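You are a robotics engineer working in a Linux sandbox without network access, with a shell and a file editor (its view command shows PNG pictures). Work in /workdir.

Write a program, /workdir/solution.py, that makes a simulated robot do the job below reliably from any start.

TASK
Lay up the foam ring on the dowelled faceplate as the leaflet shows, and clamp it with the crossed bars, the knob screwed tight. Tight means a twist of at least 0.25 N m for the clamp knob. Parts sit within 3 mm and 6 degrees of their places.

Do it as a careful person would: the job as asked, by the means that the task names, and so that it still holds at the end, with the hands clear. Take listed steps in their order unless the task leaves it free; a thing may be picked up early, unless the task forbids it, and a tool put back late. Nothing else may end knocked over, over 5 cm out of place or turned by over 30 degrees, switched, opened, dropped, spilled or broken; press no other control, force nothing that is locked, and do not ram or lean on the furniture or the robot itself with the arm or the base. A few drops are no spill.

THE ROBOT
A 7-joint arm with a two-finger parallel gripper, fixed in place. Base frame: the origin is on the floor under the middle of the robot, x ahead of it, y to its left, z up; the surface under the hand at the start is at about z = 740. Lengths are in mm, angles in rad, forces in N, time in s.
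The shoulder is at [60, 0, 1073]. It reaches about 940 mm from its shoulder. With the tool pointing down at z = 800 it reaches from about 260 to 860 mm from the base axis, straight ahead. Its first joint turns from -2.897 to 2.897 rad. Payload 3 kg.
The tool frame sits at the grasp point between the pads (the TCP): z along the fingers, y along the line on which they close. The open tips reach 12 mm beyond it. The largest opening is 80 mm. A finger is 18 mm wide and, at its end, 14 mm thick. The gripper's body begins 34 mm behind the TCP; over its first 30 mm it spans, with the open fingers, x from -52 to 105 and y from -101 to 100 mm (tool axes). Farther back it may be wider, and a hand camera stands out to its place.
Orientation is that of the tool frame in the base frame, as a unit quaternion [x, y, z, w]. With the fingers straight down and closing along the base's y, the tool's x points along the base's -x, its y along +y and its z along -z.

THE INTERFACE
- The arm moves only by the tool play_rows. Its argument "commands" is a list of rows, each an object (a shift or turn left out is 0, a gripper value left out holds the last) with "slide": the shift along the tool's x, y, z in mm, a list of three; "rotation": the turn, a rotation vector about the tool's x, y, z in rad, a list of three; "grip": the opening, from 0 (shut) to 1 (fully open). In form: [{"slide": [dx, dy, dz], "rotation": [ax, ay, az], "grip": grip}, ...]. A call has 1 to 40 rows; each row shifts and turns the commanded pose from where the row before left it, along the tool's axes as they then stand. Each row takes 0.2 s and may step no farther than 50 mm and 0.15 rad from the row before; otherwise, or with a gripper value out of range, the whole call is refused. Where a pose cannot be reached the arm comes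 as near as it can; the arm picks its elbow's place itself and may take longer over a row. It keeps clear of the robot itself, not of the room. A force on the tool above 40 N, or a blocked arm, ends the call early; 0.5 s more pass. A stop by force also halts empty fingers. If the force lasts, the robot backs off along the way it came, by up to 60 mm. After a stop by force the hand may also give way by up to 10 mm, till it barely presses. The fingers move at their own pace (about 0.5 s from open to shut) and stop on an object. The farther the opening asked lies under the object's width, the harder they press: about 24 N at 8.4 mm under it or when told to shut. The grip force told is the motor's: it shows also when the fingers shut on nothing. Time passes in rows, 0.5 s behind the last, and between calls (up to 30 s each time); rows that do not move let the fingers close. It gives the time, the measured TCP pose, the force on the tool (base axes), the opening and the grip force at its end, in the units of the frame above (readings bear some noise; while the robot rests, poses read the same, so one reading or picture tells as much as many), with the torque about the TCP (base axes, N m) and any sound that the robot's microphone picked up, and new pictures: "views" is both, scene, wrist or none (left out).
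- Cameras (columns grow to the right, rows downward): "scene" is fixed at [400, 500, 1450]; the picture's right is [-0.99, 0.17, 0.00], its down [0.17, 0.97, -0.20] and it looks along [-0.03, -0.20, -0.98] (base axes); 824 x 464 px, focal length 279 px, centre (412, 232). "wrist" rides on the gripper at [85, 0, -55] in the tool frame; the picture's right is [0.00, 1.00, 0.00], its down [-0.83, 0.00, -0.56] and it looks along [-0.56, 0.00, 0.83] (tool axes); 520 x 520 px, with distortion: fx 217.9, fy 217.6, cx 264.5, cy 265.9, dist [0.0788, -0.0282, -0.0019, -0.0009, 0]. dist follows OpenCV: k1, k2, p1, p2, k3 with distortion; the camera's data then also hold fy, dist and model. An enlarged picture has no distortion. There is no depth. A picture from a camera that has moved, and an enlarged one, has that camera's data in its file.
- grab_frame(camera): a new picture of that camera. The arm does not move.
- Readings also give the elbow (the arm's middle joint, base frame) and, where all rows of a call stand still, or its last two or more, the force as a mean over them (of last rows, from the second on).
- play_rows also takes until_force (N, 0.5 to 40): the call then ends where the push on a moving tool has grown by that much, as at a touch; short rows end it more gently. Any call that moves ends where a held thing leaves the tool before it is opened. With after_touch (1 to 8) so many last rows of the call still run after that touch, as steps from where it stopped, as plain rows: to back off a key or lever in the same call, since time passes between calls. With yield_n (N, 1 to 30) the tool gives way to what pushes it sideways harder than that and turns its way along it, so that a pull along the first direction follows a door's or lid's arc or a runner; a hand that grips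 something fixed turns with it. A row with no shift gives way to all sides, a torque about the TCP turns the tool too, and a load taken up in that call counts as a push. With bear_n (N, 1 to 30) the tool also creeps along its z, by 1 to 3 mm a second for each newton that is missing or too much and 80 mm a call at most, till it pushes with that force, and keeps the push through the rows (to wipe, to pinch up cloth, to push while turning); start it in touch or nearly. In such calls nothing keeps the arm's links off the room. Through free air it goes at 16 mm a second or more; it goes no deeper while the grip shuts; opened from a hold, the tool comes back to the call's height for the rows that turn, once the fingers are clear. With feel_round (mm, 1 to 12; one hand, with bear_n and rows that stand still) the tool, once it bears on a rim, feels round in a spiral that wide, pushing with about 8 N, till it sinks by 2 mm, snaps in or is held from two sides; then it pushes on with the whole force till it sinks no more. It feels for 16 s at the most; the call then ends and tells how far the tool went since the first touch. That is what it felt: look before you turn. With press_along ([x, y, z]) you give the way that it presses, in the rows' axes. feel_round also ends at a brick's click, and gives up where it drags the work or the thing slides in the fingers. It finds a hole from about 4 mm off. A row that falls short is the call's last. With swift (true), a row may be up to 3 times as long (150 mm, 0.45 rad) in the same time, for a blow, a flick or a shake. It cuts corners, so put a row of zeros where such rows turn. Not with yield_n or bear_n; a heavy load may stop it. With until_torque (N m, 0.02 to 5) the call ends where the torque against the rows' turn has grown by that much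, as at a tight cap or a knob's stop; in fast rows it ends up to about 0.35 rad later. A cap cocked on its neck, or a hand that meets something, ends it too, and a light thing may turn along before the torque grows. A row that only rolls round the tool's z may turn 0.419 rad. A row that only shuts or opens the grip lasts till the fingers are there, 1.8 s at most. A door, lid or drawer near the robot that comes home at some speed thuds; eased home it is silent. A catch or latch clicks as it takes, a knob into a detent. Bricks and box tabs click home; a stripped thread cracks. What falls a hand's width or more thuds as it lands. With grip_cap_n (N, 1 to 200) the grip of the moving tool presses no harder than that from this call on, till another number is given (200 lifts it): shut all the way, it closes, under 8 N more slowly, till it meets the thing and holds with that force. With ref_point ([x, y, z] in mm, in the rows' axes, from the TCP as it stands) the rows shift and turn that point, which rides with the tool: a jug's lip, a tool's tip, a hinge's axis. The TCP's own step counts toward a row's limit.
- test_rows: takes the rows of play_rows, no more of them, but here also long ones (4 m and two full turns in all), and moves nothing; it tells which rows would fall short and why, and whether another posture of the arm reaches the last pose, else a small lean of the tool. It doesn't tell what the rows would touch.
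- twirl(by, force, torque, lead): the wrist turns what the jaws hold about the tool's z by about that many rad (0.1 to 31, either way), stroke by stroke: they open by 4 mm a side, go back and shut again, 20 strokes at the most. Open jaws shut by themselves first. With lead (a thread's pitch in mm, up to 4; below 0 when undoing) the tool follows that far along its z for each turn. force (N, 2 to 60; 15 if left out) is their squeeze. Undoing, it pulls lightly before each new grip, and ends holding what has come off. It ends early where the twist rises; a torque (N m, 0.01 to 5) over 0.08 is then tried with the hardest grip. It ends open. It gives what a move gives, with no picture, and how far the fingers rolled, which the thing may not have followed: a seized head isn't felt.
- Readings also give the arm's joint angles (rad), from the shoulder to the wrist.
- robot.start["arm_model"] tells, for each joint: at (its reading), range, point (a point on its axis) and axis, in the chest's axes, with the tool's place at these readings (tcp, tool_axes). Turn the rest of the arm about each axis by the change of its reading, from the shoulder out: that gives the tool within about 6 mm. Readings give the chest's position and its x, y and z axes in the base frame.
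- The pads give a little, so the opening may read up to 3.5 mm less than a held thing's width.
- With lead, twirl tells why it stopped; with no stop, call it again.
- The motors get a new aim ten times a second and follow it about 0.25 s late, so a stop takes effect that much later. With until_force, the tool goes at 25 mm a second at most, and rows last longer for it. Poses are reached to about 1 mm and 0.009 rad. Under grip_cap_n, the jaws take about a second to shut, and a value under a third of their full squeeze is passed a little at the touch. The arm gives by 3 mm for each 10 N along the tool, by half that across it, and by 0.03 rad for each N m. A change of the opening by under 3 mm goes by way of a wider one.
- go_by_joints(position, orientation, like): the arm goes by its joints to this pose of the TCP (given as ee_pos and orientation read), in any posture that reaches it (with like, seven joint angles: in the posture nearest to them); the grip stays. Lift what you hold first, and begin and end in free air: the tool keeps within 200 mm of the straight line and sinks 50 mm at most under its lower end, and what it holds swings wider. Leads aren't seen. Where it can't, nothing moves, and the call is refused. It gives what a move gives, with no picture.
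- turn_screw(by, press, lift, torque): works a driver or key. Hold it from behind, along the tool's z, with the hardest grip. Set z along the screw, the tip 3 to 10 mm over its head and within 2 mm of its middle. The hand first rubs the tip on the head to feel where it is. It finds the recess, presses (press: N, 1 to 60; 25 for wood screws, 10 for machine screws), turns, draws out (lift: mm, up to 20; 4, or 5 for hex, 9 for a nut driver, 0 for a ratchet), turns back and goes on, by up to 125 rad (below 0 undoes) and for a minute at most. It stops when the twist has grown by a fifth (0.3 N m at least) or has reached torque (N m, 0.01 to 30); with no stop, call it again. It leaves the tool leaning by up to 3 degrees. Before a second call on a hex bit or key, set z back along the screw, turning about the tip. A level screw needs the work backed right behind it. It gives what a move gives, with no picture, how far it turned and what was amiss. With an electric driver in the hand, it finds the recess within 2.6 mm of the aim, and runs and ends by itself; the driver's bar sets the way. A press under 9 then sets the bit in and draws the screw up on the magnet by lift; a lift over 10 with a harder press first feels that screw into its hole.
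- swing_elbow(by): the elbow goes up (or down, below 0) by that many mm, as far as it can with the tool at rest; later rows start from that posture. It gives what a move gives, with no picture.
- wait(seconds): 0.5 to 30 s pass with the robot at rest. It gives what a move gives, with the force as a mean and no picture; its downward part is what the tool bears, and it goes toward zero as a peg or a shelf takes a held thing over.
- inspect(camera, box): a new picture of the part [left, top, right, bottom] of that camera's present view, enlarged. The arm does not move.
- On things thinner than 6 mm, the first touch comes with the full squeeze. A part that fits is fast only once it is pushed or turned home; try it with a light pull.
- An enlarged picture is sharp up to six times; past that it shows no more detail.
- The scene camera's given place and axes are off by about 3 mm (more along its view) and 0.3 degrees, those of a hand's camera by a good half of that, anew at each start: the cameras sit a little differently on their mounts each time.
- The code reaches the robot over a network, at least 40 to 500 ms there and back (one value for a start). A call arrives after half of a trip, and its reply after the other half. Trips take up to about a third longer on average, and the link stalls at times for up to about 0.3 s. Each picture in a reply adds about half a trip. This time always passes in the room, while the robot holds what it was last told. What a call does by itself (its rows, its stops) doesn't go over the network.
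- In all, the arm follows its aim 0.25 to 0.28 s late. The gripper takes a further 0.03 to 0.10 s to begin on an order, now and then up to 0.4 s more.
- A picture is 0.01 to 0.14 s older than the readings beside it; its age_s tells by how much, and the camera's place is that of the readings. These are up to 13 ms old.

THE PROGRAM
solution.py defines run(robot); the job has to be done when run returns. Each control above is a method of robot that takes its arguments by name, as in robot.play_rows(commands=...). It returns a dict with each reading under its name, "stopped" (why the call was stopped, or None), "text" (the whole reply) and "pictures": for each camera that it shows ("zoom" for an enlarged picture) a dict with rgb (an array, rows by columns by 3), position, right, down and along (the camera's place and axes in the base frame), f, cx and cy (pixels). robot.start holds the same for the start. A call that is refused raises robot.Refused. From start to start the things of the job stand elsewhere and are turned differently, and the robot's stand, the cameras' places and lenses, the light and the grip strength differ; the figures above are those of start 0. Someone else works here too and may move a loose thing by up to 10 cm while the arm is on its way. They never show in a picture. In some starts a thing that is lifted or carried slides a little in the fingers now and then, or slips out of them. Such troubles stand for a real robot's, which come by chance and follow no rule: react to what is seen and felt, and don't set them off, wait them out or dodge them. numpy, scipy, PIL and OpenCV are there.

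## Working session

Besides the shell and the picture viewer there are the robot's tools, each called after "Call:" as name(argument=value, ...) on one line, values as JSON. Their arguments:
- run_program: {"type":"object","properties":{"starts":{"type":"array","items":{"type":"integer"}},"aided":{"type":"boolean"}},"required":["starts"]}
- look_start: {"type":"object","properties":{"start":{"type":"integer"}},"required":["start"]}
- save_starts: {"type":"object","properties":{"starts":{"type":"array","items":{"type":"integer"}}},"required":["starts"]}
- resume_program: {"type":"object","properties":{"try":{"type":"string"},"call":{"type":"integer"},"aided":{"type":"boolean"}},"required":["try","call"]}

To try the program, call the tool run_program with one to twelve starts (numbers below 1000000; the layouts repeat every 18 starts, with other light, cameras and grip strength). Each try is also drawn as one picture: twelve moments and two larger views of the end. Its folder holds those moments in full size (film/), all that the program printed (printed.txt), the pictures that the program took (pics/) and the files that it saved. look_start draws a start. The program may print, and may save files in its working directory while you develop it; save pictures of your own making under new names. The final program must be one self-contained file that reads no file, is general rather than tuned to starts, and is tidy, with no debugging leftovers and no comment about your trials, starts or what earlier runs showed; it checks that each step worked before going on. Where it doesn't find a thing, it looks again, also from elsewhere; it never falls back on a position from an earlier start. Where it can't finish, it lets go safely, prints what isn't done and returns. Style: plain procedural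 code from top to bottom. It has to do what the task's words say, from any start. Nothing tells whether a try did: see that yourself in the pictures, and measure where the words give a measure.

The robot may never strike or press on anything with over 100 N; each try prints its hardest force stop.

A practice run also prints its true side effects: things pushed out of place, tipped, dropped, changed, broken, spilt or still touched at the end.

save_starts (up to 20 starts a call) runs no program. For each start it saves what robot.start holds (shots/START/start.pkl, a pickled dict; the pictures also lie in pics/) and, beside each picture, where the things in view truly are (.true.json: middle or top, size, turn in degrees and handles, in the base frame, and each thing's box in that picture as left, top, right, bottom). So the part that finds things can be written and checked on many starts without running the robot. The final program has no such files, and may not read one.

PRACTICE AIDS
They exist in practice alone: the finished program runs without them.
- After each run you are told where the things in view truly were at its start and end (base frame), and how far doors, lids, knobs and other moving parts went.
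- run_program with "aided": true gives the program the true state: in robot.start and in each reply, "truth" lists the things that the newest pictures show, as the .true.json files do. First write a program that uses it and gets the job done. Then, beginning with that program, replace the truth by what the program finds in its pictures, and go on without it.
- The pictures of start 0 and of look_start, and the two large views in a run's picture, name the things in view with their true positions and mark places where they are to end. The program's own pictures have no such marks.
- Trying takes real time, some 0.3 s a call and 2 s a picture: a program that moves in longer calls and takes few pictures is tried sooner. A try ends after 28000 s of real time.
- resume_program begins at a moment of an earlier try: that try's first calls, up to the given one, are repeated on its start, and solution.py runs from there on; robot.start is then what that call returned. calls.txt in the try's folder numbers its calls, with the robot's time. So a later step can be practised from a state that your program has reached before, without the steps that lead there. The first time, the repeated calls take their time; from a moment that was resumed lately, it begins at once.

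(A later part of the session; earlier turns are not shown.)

```bash
cd /workdir; cat src/e_plan.py
```

```text
# ---------------------------------------------------------------- planning

def stack_points():
    return np.vstack([apply(where, POINTS[kind]) for kind, where in placed_parts() + [('plate', job['plate'])]])


def everything_but(part):
    """Points on the plate, what is on it, the leaflet and the other loose parts."""
    points = [apply(other['pose'], POINTS[other['kind']]) for other in job['parts'] if other is not part]
    return np.vstack(points + [stack_points(), apply(job['leaflet'], POINTS['leaflet'])])


def obstacles(part, where):
    points = everything_but(part)
    return points[np.linalg.norm(points - middle(part['kind'], where), axis=1) < 340]


def hand_clearance(tool, opening, points):
    own = apply(inverse(tool), points)
    own = own[(np.abs(own - (25, 0, -80)) < (110, 130, 130)).all(1)]
    forearm = wrist_of(tool)[1]
    least = min(apply(tool, HAND_CORNERS)[:, 2].min() - job['table'] - 6,
                np.linalg.norm(points - forearm, axis=1).min(initial=forearm[2] - job['table']) - 58)
    if apply(tool, corners((-9, -opening / 2 - 14, 12), (9, opening / 2 + 14, 12)))[:, 2].min() < job['table']:
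        return 0.0
    for low, high in HAND_BOXES + finger_boxes(opening):
        outside = np.maximum(np.maximum(low - own, own - high), 0)
        least = min(least, np.sqrt((outside ** 2).sum(1).min(initial=1e4)))
    return least


def grip_width(kind):
    return SEGMENTS[kind][0] - RING_INNER + 0.6 if kind in SEGMENTS else 2 * ROUNDS.get(kind, BAR_HALF_WIDTH)


def grasps(kind):
    """The ways to hold the part, as (awkwardness, the tool's pose in the part's frame)."""
    z = GRASP_HEIGHT[kind]
    if kind in SEGMENTS:
        radius = (SEGMENTS[kind][0] + RING_INNER - 0.6) / 2
        holds = [(2 * angle ** 2 / 0.3, radius * direction(angle) + z * UP, angle + side * np.pi / 2)
                 for angle in np.linspace(-0.56, 0.56, 9) for side in (-1, 1)]
    elif kind in BARS:
        holds = [(abs(offset - 42) / 20, offset * direction(yaw) + z * UP, yaw)
                 for offset in (37, 42, 49, 56) for yaw in (0, np.pi)]
    else:
        holds = [(0.0, z * UP, yaw) for yaw in np.arange(24) * np.pi / 12]
    pitches = (0.0,) if kind == 'knob' else (0.0, -0.1, 0.1) if kind == 'washer' else PITCHES
    return [(cost + 4 * abs(pitch), tool_down(place, yaw, pitch)) for cost, place, yaw in holds for pitch in pitches]


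def free_seats(kind, where):
    """The poses, in the plate's frame, in which this part may be laid; a round one as it is turned now."""
    if kind in SEGMENTS:
        turns = np.arange(4) * np.pi / 2 + (0 if kind == 'cream' else np.pi / 4)
        seats = [flat(0, 0, SEAT[kind], turn) for turn in turns]
        taken = [seat for name, seat in job['placed'] if name == kind]
        return [seat for seat in seats if not any(np.allclose(seat, other) for other in taken)]
    if kind in BARS:
        return [flat(0, 0, SEAT[kind], turn + (kind == 'plain') * np.pi / 2) for turn in (0, np.pi)]
    return [flat(0, 0, SEAT[kind], turn) for turn in np.arange(8) * np.pi / 4 + yaw_of(inverse(job['plate']) @ where)]


def seat_for(kind, where, grasp):
    """The free seat that the arm reaches most easily with this grasp, or None."""
    best, least = None, np.inf
    for seat in free_seats(kind, where):
        tool = job['plate'] @ seat @ grasp
        strain = abs(wrist_turn(tool) - np.mean(YAW_RANGE))
        if strain < least and all(in_reach(at_height(tool, job['plate'][2, 3] + z)) for z in (90, 190)):
            best, least = seat, strain
    return best


def room_to_pick(part, tool, points):
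    """The hand's clearance in this grasp of the part; none where the arm cannot go there and lift."""
    spare = 15.0 * part['failures']
    if not (in_reach(tool, spare) and in_reach(raised(tool, 140), spare)):
        return 0.0
    return hand_clearance(tool, grip_width(part['kind']) + APPROACH_GAP, points)


def plan_pick(part, where=None):
    """The best grasp of the part that the arm reaches, there and at a seat, with the hand clear: (cost, grasp)."""
    kind, where = part['kind'], part['pose'] if where is None else where
    best, points = (np.inf, None), obstacles(part, where)
    for cost, grasp in sorted(grasps(kind), key=lambda option: option[0]):
        if cost >= best[0] or is_toppled(kind, where):
            break
        tool = where @ grasp
        room = room_to_pick(part, tool, points)
        cost += 0.3 * max(0.0, 14 - room) + 0.5 * (not in_reach(tool, 15 * part['failures'] + 15)) + 4 * lean_of(tool)
        if room > 3.5 and cost < best[0] and seat_for(kind, where, grasp) is not None:
            best = (cost, grasp)
    return best


def slide_is_free(part, where, shift):
    """Tells whether the part can slide by this shift, clear of all else and within the stretch of the table in use."""
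    kind, points = part['kind'], obstacles(part, shifted(where, shift / 2))
    rooms = [solid_distance(kind, shifted(where, share * shift), points).min(initial=99)
             for share in np.linspace(0, 1, 6)]
    return min(rooms) > min(6.0, rooms[0] - 0.5) and within_table(middle(kind, where) + shift) > 15


def press_spots(kind, where):
    if is_toppled(kind, where):
        heights = apply(where, POINTS[kind])[:, 2]
        top = POINTS[kind][heights > heights.max() - 1.5]
        groups = [top[top[:, 0] > 0], top[top[:, 0] < 0]] if kind in BARS else [top]
        return apply(where, [group.mean(0) for group in groups if len(group)])
    if kind in SEGMENTS:
        return apply(where, [(SEGMENTS[kind][0] + RING_INNER) / 2 * direction(angle) for angle in (0, -0.35, 0.35)])
    return apply(where, [(offset, 0, 0) for offset in ((-32, 32, -60, 60) if kind in BARS else (0,))])


def can_press(tool, opening, shift, points, spare=5.0):
    """Tells whether the hand can come down to this pose and go on by the shift, clear of the points."""
    ways = [shifted(tool, share * shift) for share in (0, 0.5, 1)]
    return (all(in_reach(way, spare) and in_reach(raised(way, 140), spare) for way in ways)
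            and all(hand_clearance(way, opening, points) > 4 for way in ways))


def plan_press(spots, shift, points, spare):
    """A pose in which the shut fingers' tips rest on one of the spots and can go on by this shift, or None."""
    leans, turns = (0.0, 0.2, 0.4, 0.6, -0.42, 0.8), np.radians((0, 180, 30, -30, 150, 210, 60, -60, 120, 240, 90, -90))
    tools = (tool_down(spot, polar(spot)[1] + turn, lean) @ pose((9 * np.sign(lean), 0, -12))
             for lean, spot, turn in itertools.product(leans, spots, turns))
    return next((tool for tool in tools if can_press(tool, 0.0, shift, points, spare)), None)


def plan_fingertip(where, shift, points):
    """A pose in which one open finger rests on the segment and can go on by this shift, the hand beside the stud."""
    points = points[points[:, 2] > where[2, 3] + 5]
    rolls, radii, angles = (0.1, 0.2, 0.3), (78, 86, 94), (0.0, 0.55, -0.55)
    for roll, radius, angle, side in itertools.product(rolls, radii, angles, (1, -1)):
        tip = shifted(where, -shift / 2) @ tool_down(radius * direction(angle), angle + side * np.pi / 2)
        tool = tip @ pose(turn=(side * roll, 0, 0)) @ pose((0, -side * 54, -12))
        if can_press(tool, 80.0, shift, points):
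            return tool
    return None


def side_grasps(part, where):
    """The ways open to hold a toppled round part so that pitching the hand tilts it: (the hand's pitch, grasp)."""
    kind = part['kind']
    points = np.vstack([obstacles(part, where), apply(where, POINTS[kind])])
    yaws = np.arctan2(where[1, 2], where[0, 2]) + np.arange(0, 2 * np.pi, np.pi if lean_of(where) > 0.2 else np.pi / 4)
    rolls, depths = ((0.0, 0.25, -0.25), (14, 61, 38)) if kind == 'prop' else ((0.0,), (7,))
    for rise, roll, depth, pitch, yaw in itertools.product((0, 6), rolls, depths, SIDE_PITCHES, yaws):
        spot, rolled = apply(where, (0, 0, -depth)), pose(turn=roll * direction(yaw))
        spot[2] = max(spot[2], job['table'] + 17)
        tool = shifted(rolled, spot) @ tool_down(max(rise, 26 * abs(roll)) * UP, yaw, pitch)
        if room_to_pick(part, tool, points) > 3.5:
            yield pitch, inverse(where) @ tool


def on_table(kind, held, tool):
    return raised(tool, -above_table(kind, tool @ held))


def righting_pitch(kind, held, goal):
    """The hand's pitch that sets the held part on the table with about that tilt, as (miss, pitch), or None."""
    tools = {pitch: tool_down((600, 0, 0), np.pi * (pitch > 0), pitch) for pitch in np.arange(-0.9, 1.4, 0.03)}
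    for miss, pitch in sorted((abs(tilt_of(kind, tool @ held) - goal), pitch) for pitch, tool in tools.items()):
        if miss < STEADY[kind] and hand_clearance(on_table(kind, held, tools[pitch]), 60, np.zeros((0, 3))) > 4:
            return max(miss, 0.1), pitch
    return None


def free_spots(part):
    """Places on the table with room round them, the roomiest first."""
    places = make_grid(job['plate'][:2, 3], 720, 30.0).reshape(-1, 2)
    places = np.array([place for place in places if within_table(place) > 40 and 330 < polar(place)[0] < 700])
    rooms = KDTree(everything_but(part)[:, :2]).query(places)[0]
    return [places[index] for index in np.argsort(-rooms)[:25] if rooms[index] > 40]


def set_down_poses(part, held, pitch, spots):
    """The poses in which the hand, so pitched, can set the held part down on one of these spots."""
    kind = part['kind']
    for spot in spots:
        points = obstacles(part, flat(*spot, job['table']))
        for turn in np.array((0, -1, 1, -2, 2, -3, 3, -4)) * 0.5 + 2.9 * (pitch > 0.3):
            tool = on_table(kind, held, tool_down((*spot, 0), polar(spot)[1] + turn, pitch))
            if (in_reach(tool, 25) and in_reach(raised(tool, 180), 25) and hand_clearance(tool, 60, points) > 4
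                    and solid_distance(kind, tool @ held, points).min(initial=99) > 20):
                yield tool


def plan_righting(part, where, spots):
    """A grasp of the toppled part and the tool's pose in which it then stands on one of the spots, or None.

    A knob that lies upside down is first brought onto its rim."""
    goal = np.pi / 2 if is_upside_down(part['kind'], where) else 0.0
    holds = [grasp for _, grasp in itertools.islice(side_grasps(part, where), 60)]
    options = [(righting_pitch(part['kind'], inverse(grasp), goal), grasp) for grasp in holds]
    for (_, pitch), grasp in sorted((option for option in options if option[0]), key=lambda option: option[0][0]):
        for tool in set_down_poses(part, inverse(grasp), pitch, spots):
            return grasp, tool
    return None


def plan_moving(part, spots):
    """A grasp of the toppled part and the tool's pose for laying it where it can then be stood up, or None."""
    for pitch, grasp in itertools.islice(side_grasps(part, part['pose']), 2):
        for tool in set_down_poses(part, inverse(grasp), pitch, spots[:8]):
            if plan_righting(part, tool @ inverse(grasp), spots[:8]) is not None:
                return grasp, tool
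    return None


def plan_tipping(part, where):
    """The start and the rising shift of a push that tips a segment or bar from its edge onto its bottom, or None."""
    kind = part['kind']
    own, points = apply(where, POINTS[kind]), obstacles(part, where)
    height, back = own[:, 2].max() - job['table'], np.arctan2(-where[1, 2], -where[0, 2])
    for yaw, turn in itertools.product((back,) if kind in BARS else (back, back + np.pi), (0, np.pi)):
        way = direction(yaw)
        place = own.mean(0) + (((own - own.mean(0)) @ way).min() - 17) * way
        tool = tool_down((*place[:2], job['table'] + 0.65 * height + 6.5), yaw + turn)
        shift = (12 + 0.65 * height) * (way + 0.7 * UP)
        if (slide_is_free(part, where, height * way) and can_press(tool, TIPPING_OPENING, shift, points)
                and hand_clearance(tool, TIPPING_OPENING, own) > 4):
            return tool, shift
    return None


def laying_paths(part, pitch):
    """The paths by which the hand, at first so pitched, can lay down a hanging bar with its foot on the table."""
    place, length = middle(part['kind'], part['pose']), BAR_HALF_LENGTH + BAR_END_GRASP
    spots = sorted(free_spots(part), key=lambda spot: np.linalg.norm(spot - place[:2]))
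    for spot, turn in itertools.product(spots, (0.0, 0.5, -0.5, 1.0, -1.0)):
        yaw, centre = polar(spot)[1] + turn + 2.9 * (pitch > 0), np.r_[spot, job['table']]
        way, points = np.sign(pitch) * direction(yaw), obstacles(part, pose(centre))
        path = [tool_down(centre + length * ((1.1 * np.sin(tilt) - 0.55) * way + np.cos(tilt) * UP), yaw, lean)
                for tilt, lean in np.linspace((PAST_UPRIGHT, pitch), (1.47, 0.0), 14)]
        if (all(within_table(centre + end * way) > 0 for end in (-length / 2, length / 2))
                and np.linalg.norm(points[:, :2] - spot, axis=1).min(initial=999) > 0.7 * length
                and all(in_reach(tool, 25) and hand_clearance(tool, 60, points) > 4 for tool in path)):
            yield path


def plan_turning_over(part, where):
    """A grasp at one end of a bar that lies upside down, and a path that lays it down the right way up, or None."""
    points = obstacles(part, where)
    for pitch, end in itertools.product((0.8, 0.6, 0.45, -0.35, 0.3), (1, -1)):
        yaw = yaw_of(where) + np.pi * (end * pitch < 0)
        tool = tool_down(apply(where, (end * BAR_END_GRASP, 0, -16.5)), yaw, pitch)
        if room_to_pick(part, tool, points) > 3.5:
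            for path in laying_paths(part, pitch - np.sign(pitch) * (np.pi / 2 + PAST_UPRIGHT)):
                return inverse(where) @ tool, path
    return None


def pick_cost(part, where):
    """How awkward it would be to pick the part, or to put it right, if it lay there."""
    kind = part['kind']
    if not is_toppled(kind, where):
        return plan_pick(part, where)[0]
    if kind in ROUNDS:
        return 0.0 if any(side_grasps(part, where)) else np.inf
    return 0.0 if (plan_turning_over if is_upside_down(kind, where) else plan_tipping)(part, where) else np.inf


def plan_slide(part):
    """A shift that brings the part to where it can be picked, with the pose for pressing on it, or None."""
    kind, where = part['kind'], part['pose']
    farthest = 35 if is_toppled(kind, where) and kind not in BARS else 140
    best, least = None, np.inf
    for distance, angle in itertools.product((15, 28, 45, 70, 100, 140), np.arange(16) * np.pi / 8):
        shift = distance * direction(angle)
        if distance / 30 < least - 1e-6 and slide_is_free(part, where, shift):
            cost = distance / 30 + pick_cost(part, shifted(where, shift))
            if cost < least:
                shift = min(distance, farthest) * direction(angle)
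                points = obstacles(part, shifted(where, shift / 2))
                tool = plan_press(press_spots(kind, where), shift, points, 5 + 15.0 * part['failures'])
                if tool is not None:
                    best, least = (shift, tool), cost
    return best
```

```bash
cd /workdir; cat src/f_act.py
```

```text
# ---------------------------------------------------------------- picking up

def creep(target, step, force):
    """Moves slowly to the target, but stops at a touch of that force. Tells whether it got there."""
    return follow([target], step, until_force=force)


def other_readings(part):
    """The poses that would have looked much like the part's own from where it was last seen."""
    kind, where, eye = part['kind'], part['pose'], part['seen_from']
    own = POINTS[kind].mean(0)
    place = apply(where, own)
    poses = [turned_over(eye, where)] if kind == 'knob' else rolled_over(kind, where)
    if not is_plain_upright(kind, where):
        poses += [shifted(where, along_ray(eye, place, place[2] + rise) - place) for rise in (-24, -16, -8, 8, 16, 24)]
        poses.append(flat(*along_ray(eye, place, job['table'] + HEIGHT[kind] + own[2]), yaw_of(where)) @ pose(-own))
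    return poses


def look_closely(part):
    """Measures the part from where the hand is. If it is no longer there, looks round for it."""
    kind = part['kind']
    view = take_view(surroundings(kind, part['pose'], 25))
    view['solids'] = solids_near(middle(kind, part['pose']), part)
    others = [fit_lying(view, kind, guess, (9,) + SPANS) for guess in other_readings(part)]
    fits = [(where, met - 0.03) for where, met in others if could_rest(kind, where)]
    where, met = max(fits + [fit_lying(view, kind, part['pose'])], key=lambda fit: fit[1])
    if met > 0.55 and looks_right(view, kind, colour_map(view, kind, job['grey']), where, 0.5):
        part.update(pose=where, seen_from=eye_of(view))
        return True
    distrust(part)
    return False


def distrust(part):
    """Takes the part's pose for a mistake and looks for the part again."""
    forget(part)
    job['mirages'].append(part['pose'])
    search_near(middle(part['kind'], part['pose']))


def search_near(place):
    update_parts(look_over(place, 330), place, 280)


def hover_over(part, tool, opening):
    """Goes to just above this pose and measures the part. Tells whether it lies where it was thought to."""
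    before = part['pose']
    if not go_to(backed(tool, HOVER), opening=opening):
        part['failures'] += 1
        return False
    return look_closely(part) and apart(part['kind'], before, part['pose']) < 3


def slide(part, shift, tool):
    """Draws the part along the table under the light touch of the shut fingers."""
    if not hover_over(part, tool, 0):
        return
    if creep(raised(tool, 5), 4.0, 4) and not creep(raised(tool, -5), 1.0, 3):
        pressed = raised(job['aim'], -1.0)
        follow([pressed, shifted(pressed, shift)], 5.0, until_force=14)
    follow([raised(tool_now(), HOVER)])
    part['pose'] = shifted(part['pose'], (tool_now()[:3, 3] - tool[:3, 3]) * (1, 1, 0))
    search_near(middle(part['kind'], part['pose']))


def slide_free(part):
    """Slides the part toward where it can be picked. Tells whether there was a way to try."""
    plan = plan_slide(part)
    if plan is not None:
        slide(part, *plan)
    return plan is not None


def descend(tool):
    return creep(backed(tool, 22), 4.0, 6) and creep(backed(tool, 3), 3.0, 6) and creep(tool, 1.5, 6)


def has_slipped():
    return 'left the tool' in (job['reading']['stopped'] or '')


def is_holding(kind):
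    return abs(job['reading']['opening'] - grip_width(kind)) < 4.5 and not has_slipped()


def first_hold(part, tool):
    """How the part sits in the fingers while it still lies there. Notes by how much fit_held misjudges its distance."""
    kind, now = part['kind'], inverse(tool_now())
    held = shifted(now @ part['pose'], (0, -apply(now, tool[:3, 3])[1], 0))
    view, job['misjudged'] = take_view(), np.zeros(3)
    where, met = fit_shape(view, kind, tool_now() @ held, (1.5, 1.5, 0, 0, 0, 0.03), (2, 1.2, 0.8, 0.6))
    if met > 0.7 and tilt_of(kind, where) < 0.01:
        held = now @ where
        seen = fit_held(view, kind, held)
        if seen is not None and apart(kind, seen, held) < 6:
            job['misjudged'] = middle(kind, seen) - middle(kind, held)
    return held


def pick(part, grasp):
    """Takes up the part. Gives its pose in the tool's frame, or None."""
    kind, opening = part['kind'], grip_width(part['kind']) + APPROACH_GAP
    if not hover_over(part, part['pose'] @ grasp, opening):
        return None
    tool = part['pose'] @ grasp
    if descend(tool):
        set_grip(0)
        if is_holding(kind):
            forget(part)
            job['carried'] = (part, inverse(grasp))
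            return first_hold(part, tool)
        set_grip(opening)
    part['failures'] += 0.5
    follow([backed(tool_now(), HOVER)])
    search_near(middle(kind, part['pose']))
    return None


def let_go(kind):
    job['carried'] = None
    set_grip(grip_width(kind) + RELEASE_GAP)
    follow([raised(job['aim'], 20)], 10.0)
    follow([raised(job['aim'], 45)] * 3)


def set_down(kind, tools):
    """Sets the held part on the table, in the first of these poses that the tool reaches. Gives where it let go."""
    for tool in tools:
        if go_to(raised(tool, HOVER), hanging=HEIGHT[kind]):
            if creep(raised(tool, 8), 4.0, 4):
                creep(raised(tool, -4), 1.0, 3)
            break
        if not is_holding(kind):
            break
    tool = tool_now()
    let_go(kind)
    return tool


def stand_up(part):
    """Stands a toppled round part up, or lays it where there is room for that. Tells whether there was a way to try."""
    kind, spots = part['kind'], free_spots(part)
    plan = plan_righting(part, part['pose'], spots) or plan_moving(part, spots)
    held = None if plan is None else pick(part, plan[0])
    if held is not None:
        part['pose'] = set_down(kind, [plan[1], part['pose'] @ plan[0]]) @ held
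        job['parts'].append(part)
        search_near(middle(kind, part['pose']))
    return plan is not None


def tip_over(part):
    """Tips a segment or bar from its edge onto its bottom. Tells whether there was a way to try."""
    plan = plan_tipping(part, part['pose'])
    if plan is not None and hover_over(part, plan[0], TIPPING_OPENING):
        if creep(plan[0], 4.0, 4):
            creep(shifted(*plan), 4.0, 10)
        follow([raised(tool_now(), HOVER)])
        forget(part)
        search_near(middle(part['kind'], part['pose']))
    return plan is not None


def turn_over(part):
    """Turns a bar end over end, letting it swivel between the pads. Tells whether there was a way to try."""
    plan = plan_turning_over(part, part['pose'])
    if plan is not None and pick(part, plan[0]) is not None:
        path = plan[1]
        if go_to(raised(path[0], 25), hanging=2 * BAR_HALF_LENGTH):
            creep(raised(path[0], -4), 2.0, 3)
            follow(path[1:], 5.0, until_force=25)
        place = tool_now()[:3, 3]
        let_go(part['kind'])
        search_near(place)
    return plan is not None


def put_right(part):
    """Works at bringing a toppled part upright. Tells whether there was a way to try."""
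    kind, where = part['kind'], part['pose']
    if not is_toppled(kind, where):
        return False
    return (stand_up if kind in ROUNDS else turn_over if is_upside_down(kind, where) else tip_over)(part)


# ---------------------------------------------------------------- laying on

def entry_height(kind):
    """How far above its seat the part is when its hole meets the pin's tip."""
    depth = HEIGHT[kind] / 2 if kind == 'blue' else HEIGHT[kind]
    return (DOWEL_HEIGHT if kind in SEGMENTS else STUD_HEIGHT) + depth - SEAT[kind]


def release_height(kind, tool):
    """How far above its seat the part must be let go, since the hand cannot pass the stud."""
    points = stack_points()
    for height in np.arange(0.5, entry_height(kind)):
        if hand_clearance(raised(tool, height), grip_width(kind) + RELEASE_GAP, points) > 2:
            return height
    return entry_height(kind)


def slid_poses(kind, held):
    """The poses that the part may have slid to between the pads."""
    for along, down, pitch in itertools.product(range(-16, 17, 4), (-4, 0, 4, 8, 12), (0, -0.1, 0.1, -0.22, 0.22)):
        if kind in SEGMENTS:
            yield pose((0, 0, down), (0, pitch, 0)) @ held @ flat(0, 0, 0, along / 85)
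        else:
            yield pose((along, 0, down), (0, pitch, 0)) @ held


def fit_held(view, kind, held):
    """How the part sits in the fingers, or None if the picture doesn't show it there."""
    tool, view = shifted(tool_now(), tool_now()[:3, :3] @ job['misjudged']), dict(view, solids=[])
    leeway, spans = (2, 2, 1, 0.02, 0.02, 0.03), FINE_SPANS + (0.6,)
    where, met = fit_shape(view, kind, tool @ held, leeway, spans)
    if met < 0.8 or apart(kind, where, tool @ held) > 4:
        rough = [fit_shape(view, kind, tool @ slid, (3, 3, 3, 0.05, 0.05, 0.05), (3, 1.5))
                 for slid in slid_poses(kind, held)]
        for guess, _ in sorted(rough, key=lambda fit: -fit[1])[:8]:
            other, other_met = fit_shape(view, kind, guess, leeway, spans[1:])
            if other_met > met + 0.02:
                where, met = other, other_met
    return inverse(tool) @ where if met > 0.6 else None


def plate_in_place(view):
    """Tells whether the picture shows the plate where it is held to be, and follows a slight shift."""
    where, met = fit_shape(view, 'plate', job['plate'], (3, 3, 0, 0, 0, 0.03), FINE_SPANS)
    if met > 0.55 and apart('plate', where, job['plate']) > 1.2:
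        job['plate'] = where
    return met > 0.4


def tool_at_seat(seat, held):
    return job['plate'] @ seat @ inverse(held)


def line_up(kind, tool, held):
    """Brings the held part's middle just over its pins, by short steps that each correct the last."""
    point = middle(kind, held)
    for height in (9, 5, 3, 2.2, 1.6, 2.2, 1.6, 2.2):
        if not creep(raised(tool, entry_height(kind) + height), 3.0, 5):
            return False
        if height < 4 and np.linalg.norm((apply(tool_now(), point) - apply(tool, point))[:2]) < 0.45:
            break
    return True


def lower_onto_pins(kind, tool, outward):
    """Lowers the held part over its pins, feeling round where it sticks. Tells whether it may now be let go."""
    entry, end = tool[2, 3] + entry_height(kind), tool[2, 3] + release_height(kind, tool)
    for nudge in NUDGES:
        way = shifted(tool, (*nudge, 0))
        if any(nudge):
            follow([raised(job['aim'], 2), at_height(way, job['aim'][2, 3] + 2)], 2.0)
        if tool_now()[2, 3] > entry - 4:
            creep(at_height(way, entry - 6), 1.5, 4)
        if tool_now()[2, 3] < entry - 4 and is_holding(kind):
            creep(at_height(shifted(way, outward), end), 2.0, 6)
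        if tool_now()[2, 3] < end + 3 or not is_holding(kind):
            break
    return tool_now()[2, 3] < end + 3 and is_holding(kind)


def set_on_thread(tool):
    creep(raised(job['aim'], -14), 1.0, 3)
    return tool_now()[2, 3] < tool[2, 3] + entry_height('knob') - 2


def turn_knob():
    """Turns the knob down its thread. Tells whether the twist rose to the torque asked for."""
    for _ in range(6):
        reply = job['robot'].twirl(by=25, force=15, torque=KNOB_TORQUE, lead=THREAD_PITCH)
        note(reply)
        if reply['stopped']:
            return 'torque' in reply['stopped']
    return False


def reach_knob(seat):
    """Brings the open fingers round the knob that stands on the stud. Tells whether that worked."""
    view = take_view(surroundings('knob', job['plate'] @ seat, 30))
    fits = [fit_shape(view, 'knob', raised(job['plate'] @ seat, z), (1, 1, 3, 0, 0, 0)) for z in range(0, 17, 4)]
    where, met = max(fits, key=lambda fit: fit[1])
    tool = tool_down(where[:3, 3] + GRASP_HEIGHT['knob'] * UP, polar(where[:3, 3])[1] + np.mean(YAW_RANGE))
    return met > 0.55 and go_to(raised(tool, HOVER), opening=grip_width('knob') + APPROACH_GAP) and descend(tool)


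def screw_tight(seat):
    """Screws the knob down, taking a new grip if need be. Tells whether it is tight and stands on the washer."""
    job['carried'] = None
    for _ in range(3):
        if not is_holding('knob') and not reach_knob(seat):
            return False
        tight = turn_knob()
        let_go('knob')
        if tight and is_seated('knob', seat):
            return True
    return False


def sits_well(kind, held):
    """Tells whether the part is held so that it can be laid on, and the knob so that it can be turned."""
    if kind == 'knob':
        return np.linalg.norm(apply(held, (0, 0, -14))[:2]) < 2.0 and lean_of(held) < 0.04
    return True


def bring_onto_pins(kind, held, seat):
    """Carries the held part to its seat. Gives how it is held, and whether it is on its pins, ready to be let go."""
    for _ in range(5):
        above = raised(tool_at_seat(seat, held), entry_height(kind) + (16 if kind in SEGMENTS else 26))
        if not go_to(above, hanging=HEIGHT[kind]) or not is_holding(kind):
            break
        view = take_view()
        measured = fit_held(view, kind, held)
        if measured is None:
            break
        moved, held = apart(kind, measured, held), measured
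        view['solids'].append((kind, tool_now() @ held))
        if not plate_in_place(view) or not sits_well(kind, held):
            break
        if moved > 5:
            continue
        outward = (job['plate'] @ seat)[:3, 0] * (kind in SEGMENTS)
        tool = shifted(tool_at_seat(seat, held), 0.2 * outward)
        if line_up(kind, tool, held):
            if set_on_thread(tool) if kind == 'knob' else lower_onto_pins(kind, tool, 0.8 * outward):
                return held, True
        if not is_holding(kind):
            break
        follow([at_height(job['aim'], above[2, 3])], 10.0)
    return held, False


def put_back(part, held):
    set_down(part['kind'], [part['pose'] @ inverse(held)])


def ease_outward(seat, aside, depth, points):
    """Presses a fingertip on the segment at this seat and draws it outward, and a little aside, on its dowels."""
    where = job['plate'] @ seat
    shift = 9 * direction(yaw_of(where) + aside)
    tool = plan_fingertip(where, shift, points)
    if tool is None or not go_to(at_height(tool, travel_height(0)), opening=80):
        return
    creep(raised(tool, 30), 4.0, 4)
    creep(raised(tool, -6), 1.5, 8)
    pressed = raised(job['aim'], -depth)
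    follow([pressed, shifted(pressed, shift), shifted(pressed, shift + 8 * UP)], 1.5)
    follow([at_height(tool, travel_height(0))] * 3)


def settle(kind, seat):
    """Frees a segment that hangs on a neighbour's edge or sticks on the way down. Tells whether it then sits."""
    neighbours = [other for name, other in job['placed'] if name == kind and angle_between(seat, other) < 2]
    points, hung = everything_but(None), apply(raised(job['plate'] @ seat, HEIGHT[kind]), POINTS[kind])
    for aside, depth in ((0.35, 3.5), (0.0, 2.5), (0.35, 4.5), (0.0, 3.5)):
        for other in neighbours:
            ease_outward(other, aside * np.sign(yaw_of(inverse(seat) @ other)), depth, np.vstack([points, hung]))
        ease_outward(seat, 0.0, depth, points)
        if is_seated(kind, seat):
            return True
    return False


def seen_on_seat(kind, seat):
    view = take_view()
    plate_in_place(dict(view, solids=view['solids'] + [(kind, job['plate'] @ seat)]))
    where, met = fit_shape(view, kind, job['plate'] @ seat, (0.7, 0.7, 2, 0.015, 0.015, 0.015), FINE_SPANS)
    off = np.linalg.norm(middle(kind, where) - middle(kind, job['plate'] @ seat))
    return met > 0.55 and off < 3.0 and apart(kind, where, job['plate'] @ seat) < 5


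def is_seated(kind, seat):
    """Tells whether the part is seen on its seat, from where the hand is or else from elsewhere."""
    if seen_on_seat(kind, seat):
        return True
    for stand in CHECK_STANDS:
        go_to(plate_stand(job['plate'], *stand), opening=80)
        if seen_on_seat(kind, seat):
            return True
    return False


def finish_seating(kind, seat):
    """Leaves the part that is on its pins in its final place. Tells whether that worked."""
    if kind == 'knob':
        return screw_tight(seat)
    return is_seated(kind, seat) or kind in SEGMENTS and settle(kind, seat)


def fetch(kind):
    """Takes up a part of this kind, after sliding one free if need be. Gives (part, its seat, how it is held)."""
    for _ in range(14):
        if kind in missing_kinds():
            survey(lambda: kind not in missing_kinds())
        parts = [part for part in job['parts'] if part['kind'] == kind]
        parts = [part for part in parts if is_over_plate(middle(kind, part['pose']), 0)] or parts
        plans = [plan for plan in ((*plan_pick(part), part) for part in parts) if plan[1] is not None]
        if plans:
            _, grasp, part = max(plans, key=lambda plan: plan[0])
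            held = pick(part, grasp)
            if held is not None:
                return part, seat_for(kind, part['pose'], grasp), held
        elif not any(put_right(part) or slide_free(part) for part in parts):
            doubtful = [part for part in parts if not is_plain_upright(kind, part['pose'])]
            if not doubtful:
                break
            distrust(doubtful[0])
    return None, None, None


def fell_on_pins(kind, seat):
    """Tells whether a part that is no longer in the fingers is seen on its pins."""
    go_to(plate_stand(job['plate'], *CHECK_STANDS[0]), opening=80)
    view = take_view(surroundings('plate', job['plate'], 20))
    heights = np.arange(0, entry_height(kind), 4.0)
    fits = [fit_shape(view, kind, raised(job['plate'] @ seat, z), (1, 1, 3, 0.05, 0.05, 0.02), FINE_SPANS)
            for z in heights]
    return max(met for _, met in fits) > 0.65


def do_step(kind):
    """Lays one part of this kind on the plate. Tells whether it sits there."""
    for _ in range(5):
        part, seat, held = fetch(kind)
        if part is None:
            return False
        held, on_pins = bring_onto_pins(kind, held, seat)
        place = tool_now()[:3, 3]
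        if on_pins:
            if kind != 'knob':
                let_go(kind)
        elif is_holding(kind):
            put_back(part, held)
        else:
            let_go(kind)
            on_pins = fell_on_pins(kind, seat)
        if on_pins:
            if not finish_seating(kind, seat):
                return False
            job['placed'].append((kind, seat))
            return True
        if not follow_plate():
            return False
        search_near(place)
        search_near(middle(kind, part['pose']))
    return False


def look_round():
    """Finds the plate, the leaflet and the parts. Tells whether the work can begin."""
    if not locate_plate():
        return False
    survey(lambda: job['leaflet'] is not None and not missing_kinds())
    if job['leaflet'] is None:
        return False
    points = apply(inverse(job['leaflet']), everything_but(None))
    low, high = points.min(0), points.max(0) * (0, 1, 0)
    job['stretch'] = cv2.convexHull(apply(job['leaflet'], corners(low, high))[:, :2].astype(np.float32))
    return True


def run(robot):
    job.update(robot=robot, table=TABLE_GUESS, mount=np.eye(4), leaflet=None, stretch=None, parts=[], placed=[],
               mirages=[], carried=None)
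    note(robot.start)
    try:
        if look_round():
            while steps_left() and do_step(steps_left()[0]):
                pass
    except robot.Refused as refusal:
        print('A call was refused:', refusal)
        if job['carried']:
            put_back(*job['carried'])
    follow([at_height(job['aim'], max(job['aim'][2, 3], travel_height(60)))])
    print('Not done: ' + ', '.join(steps_left()) if steps_left() else 'The ring is laid up and clamped tight.')
```

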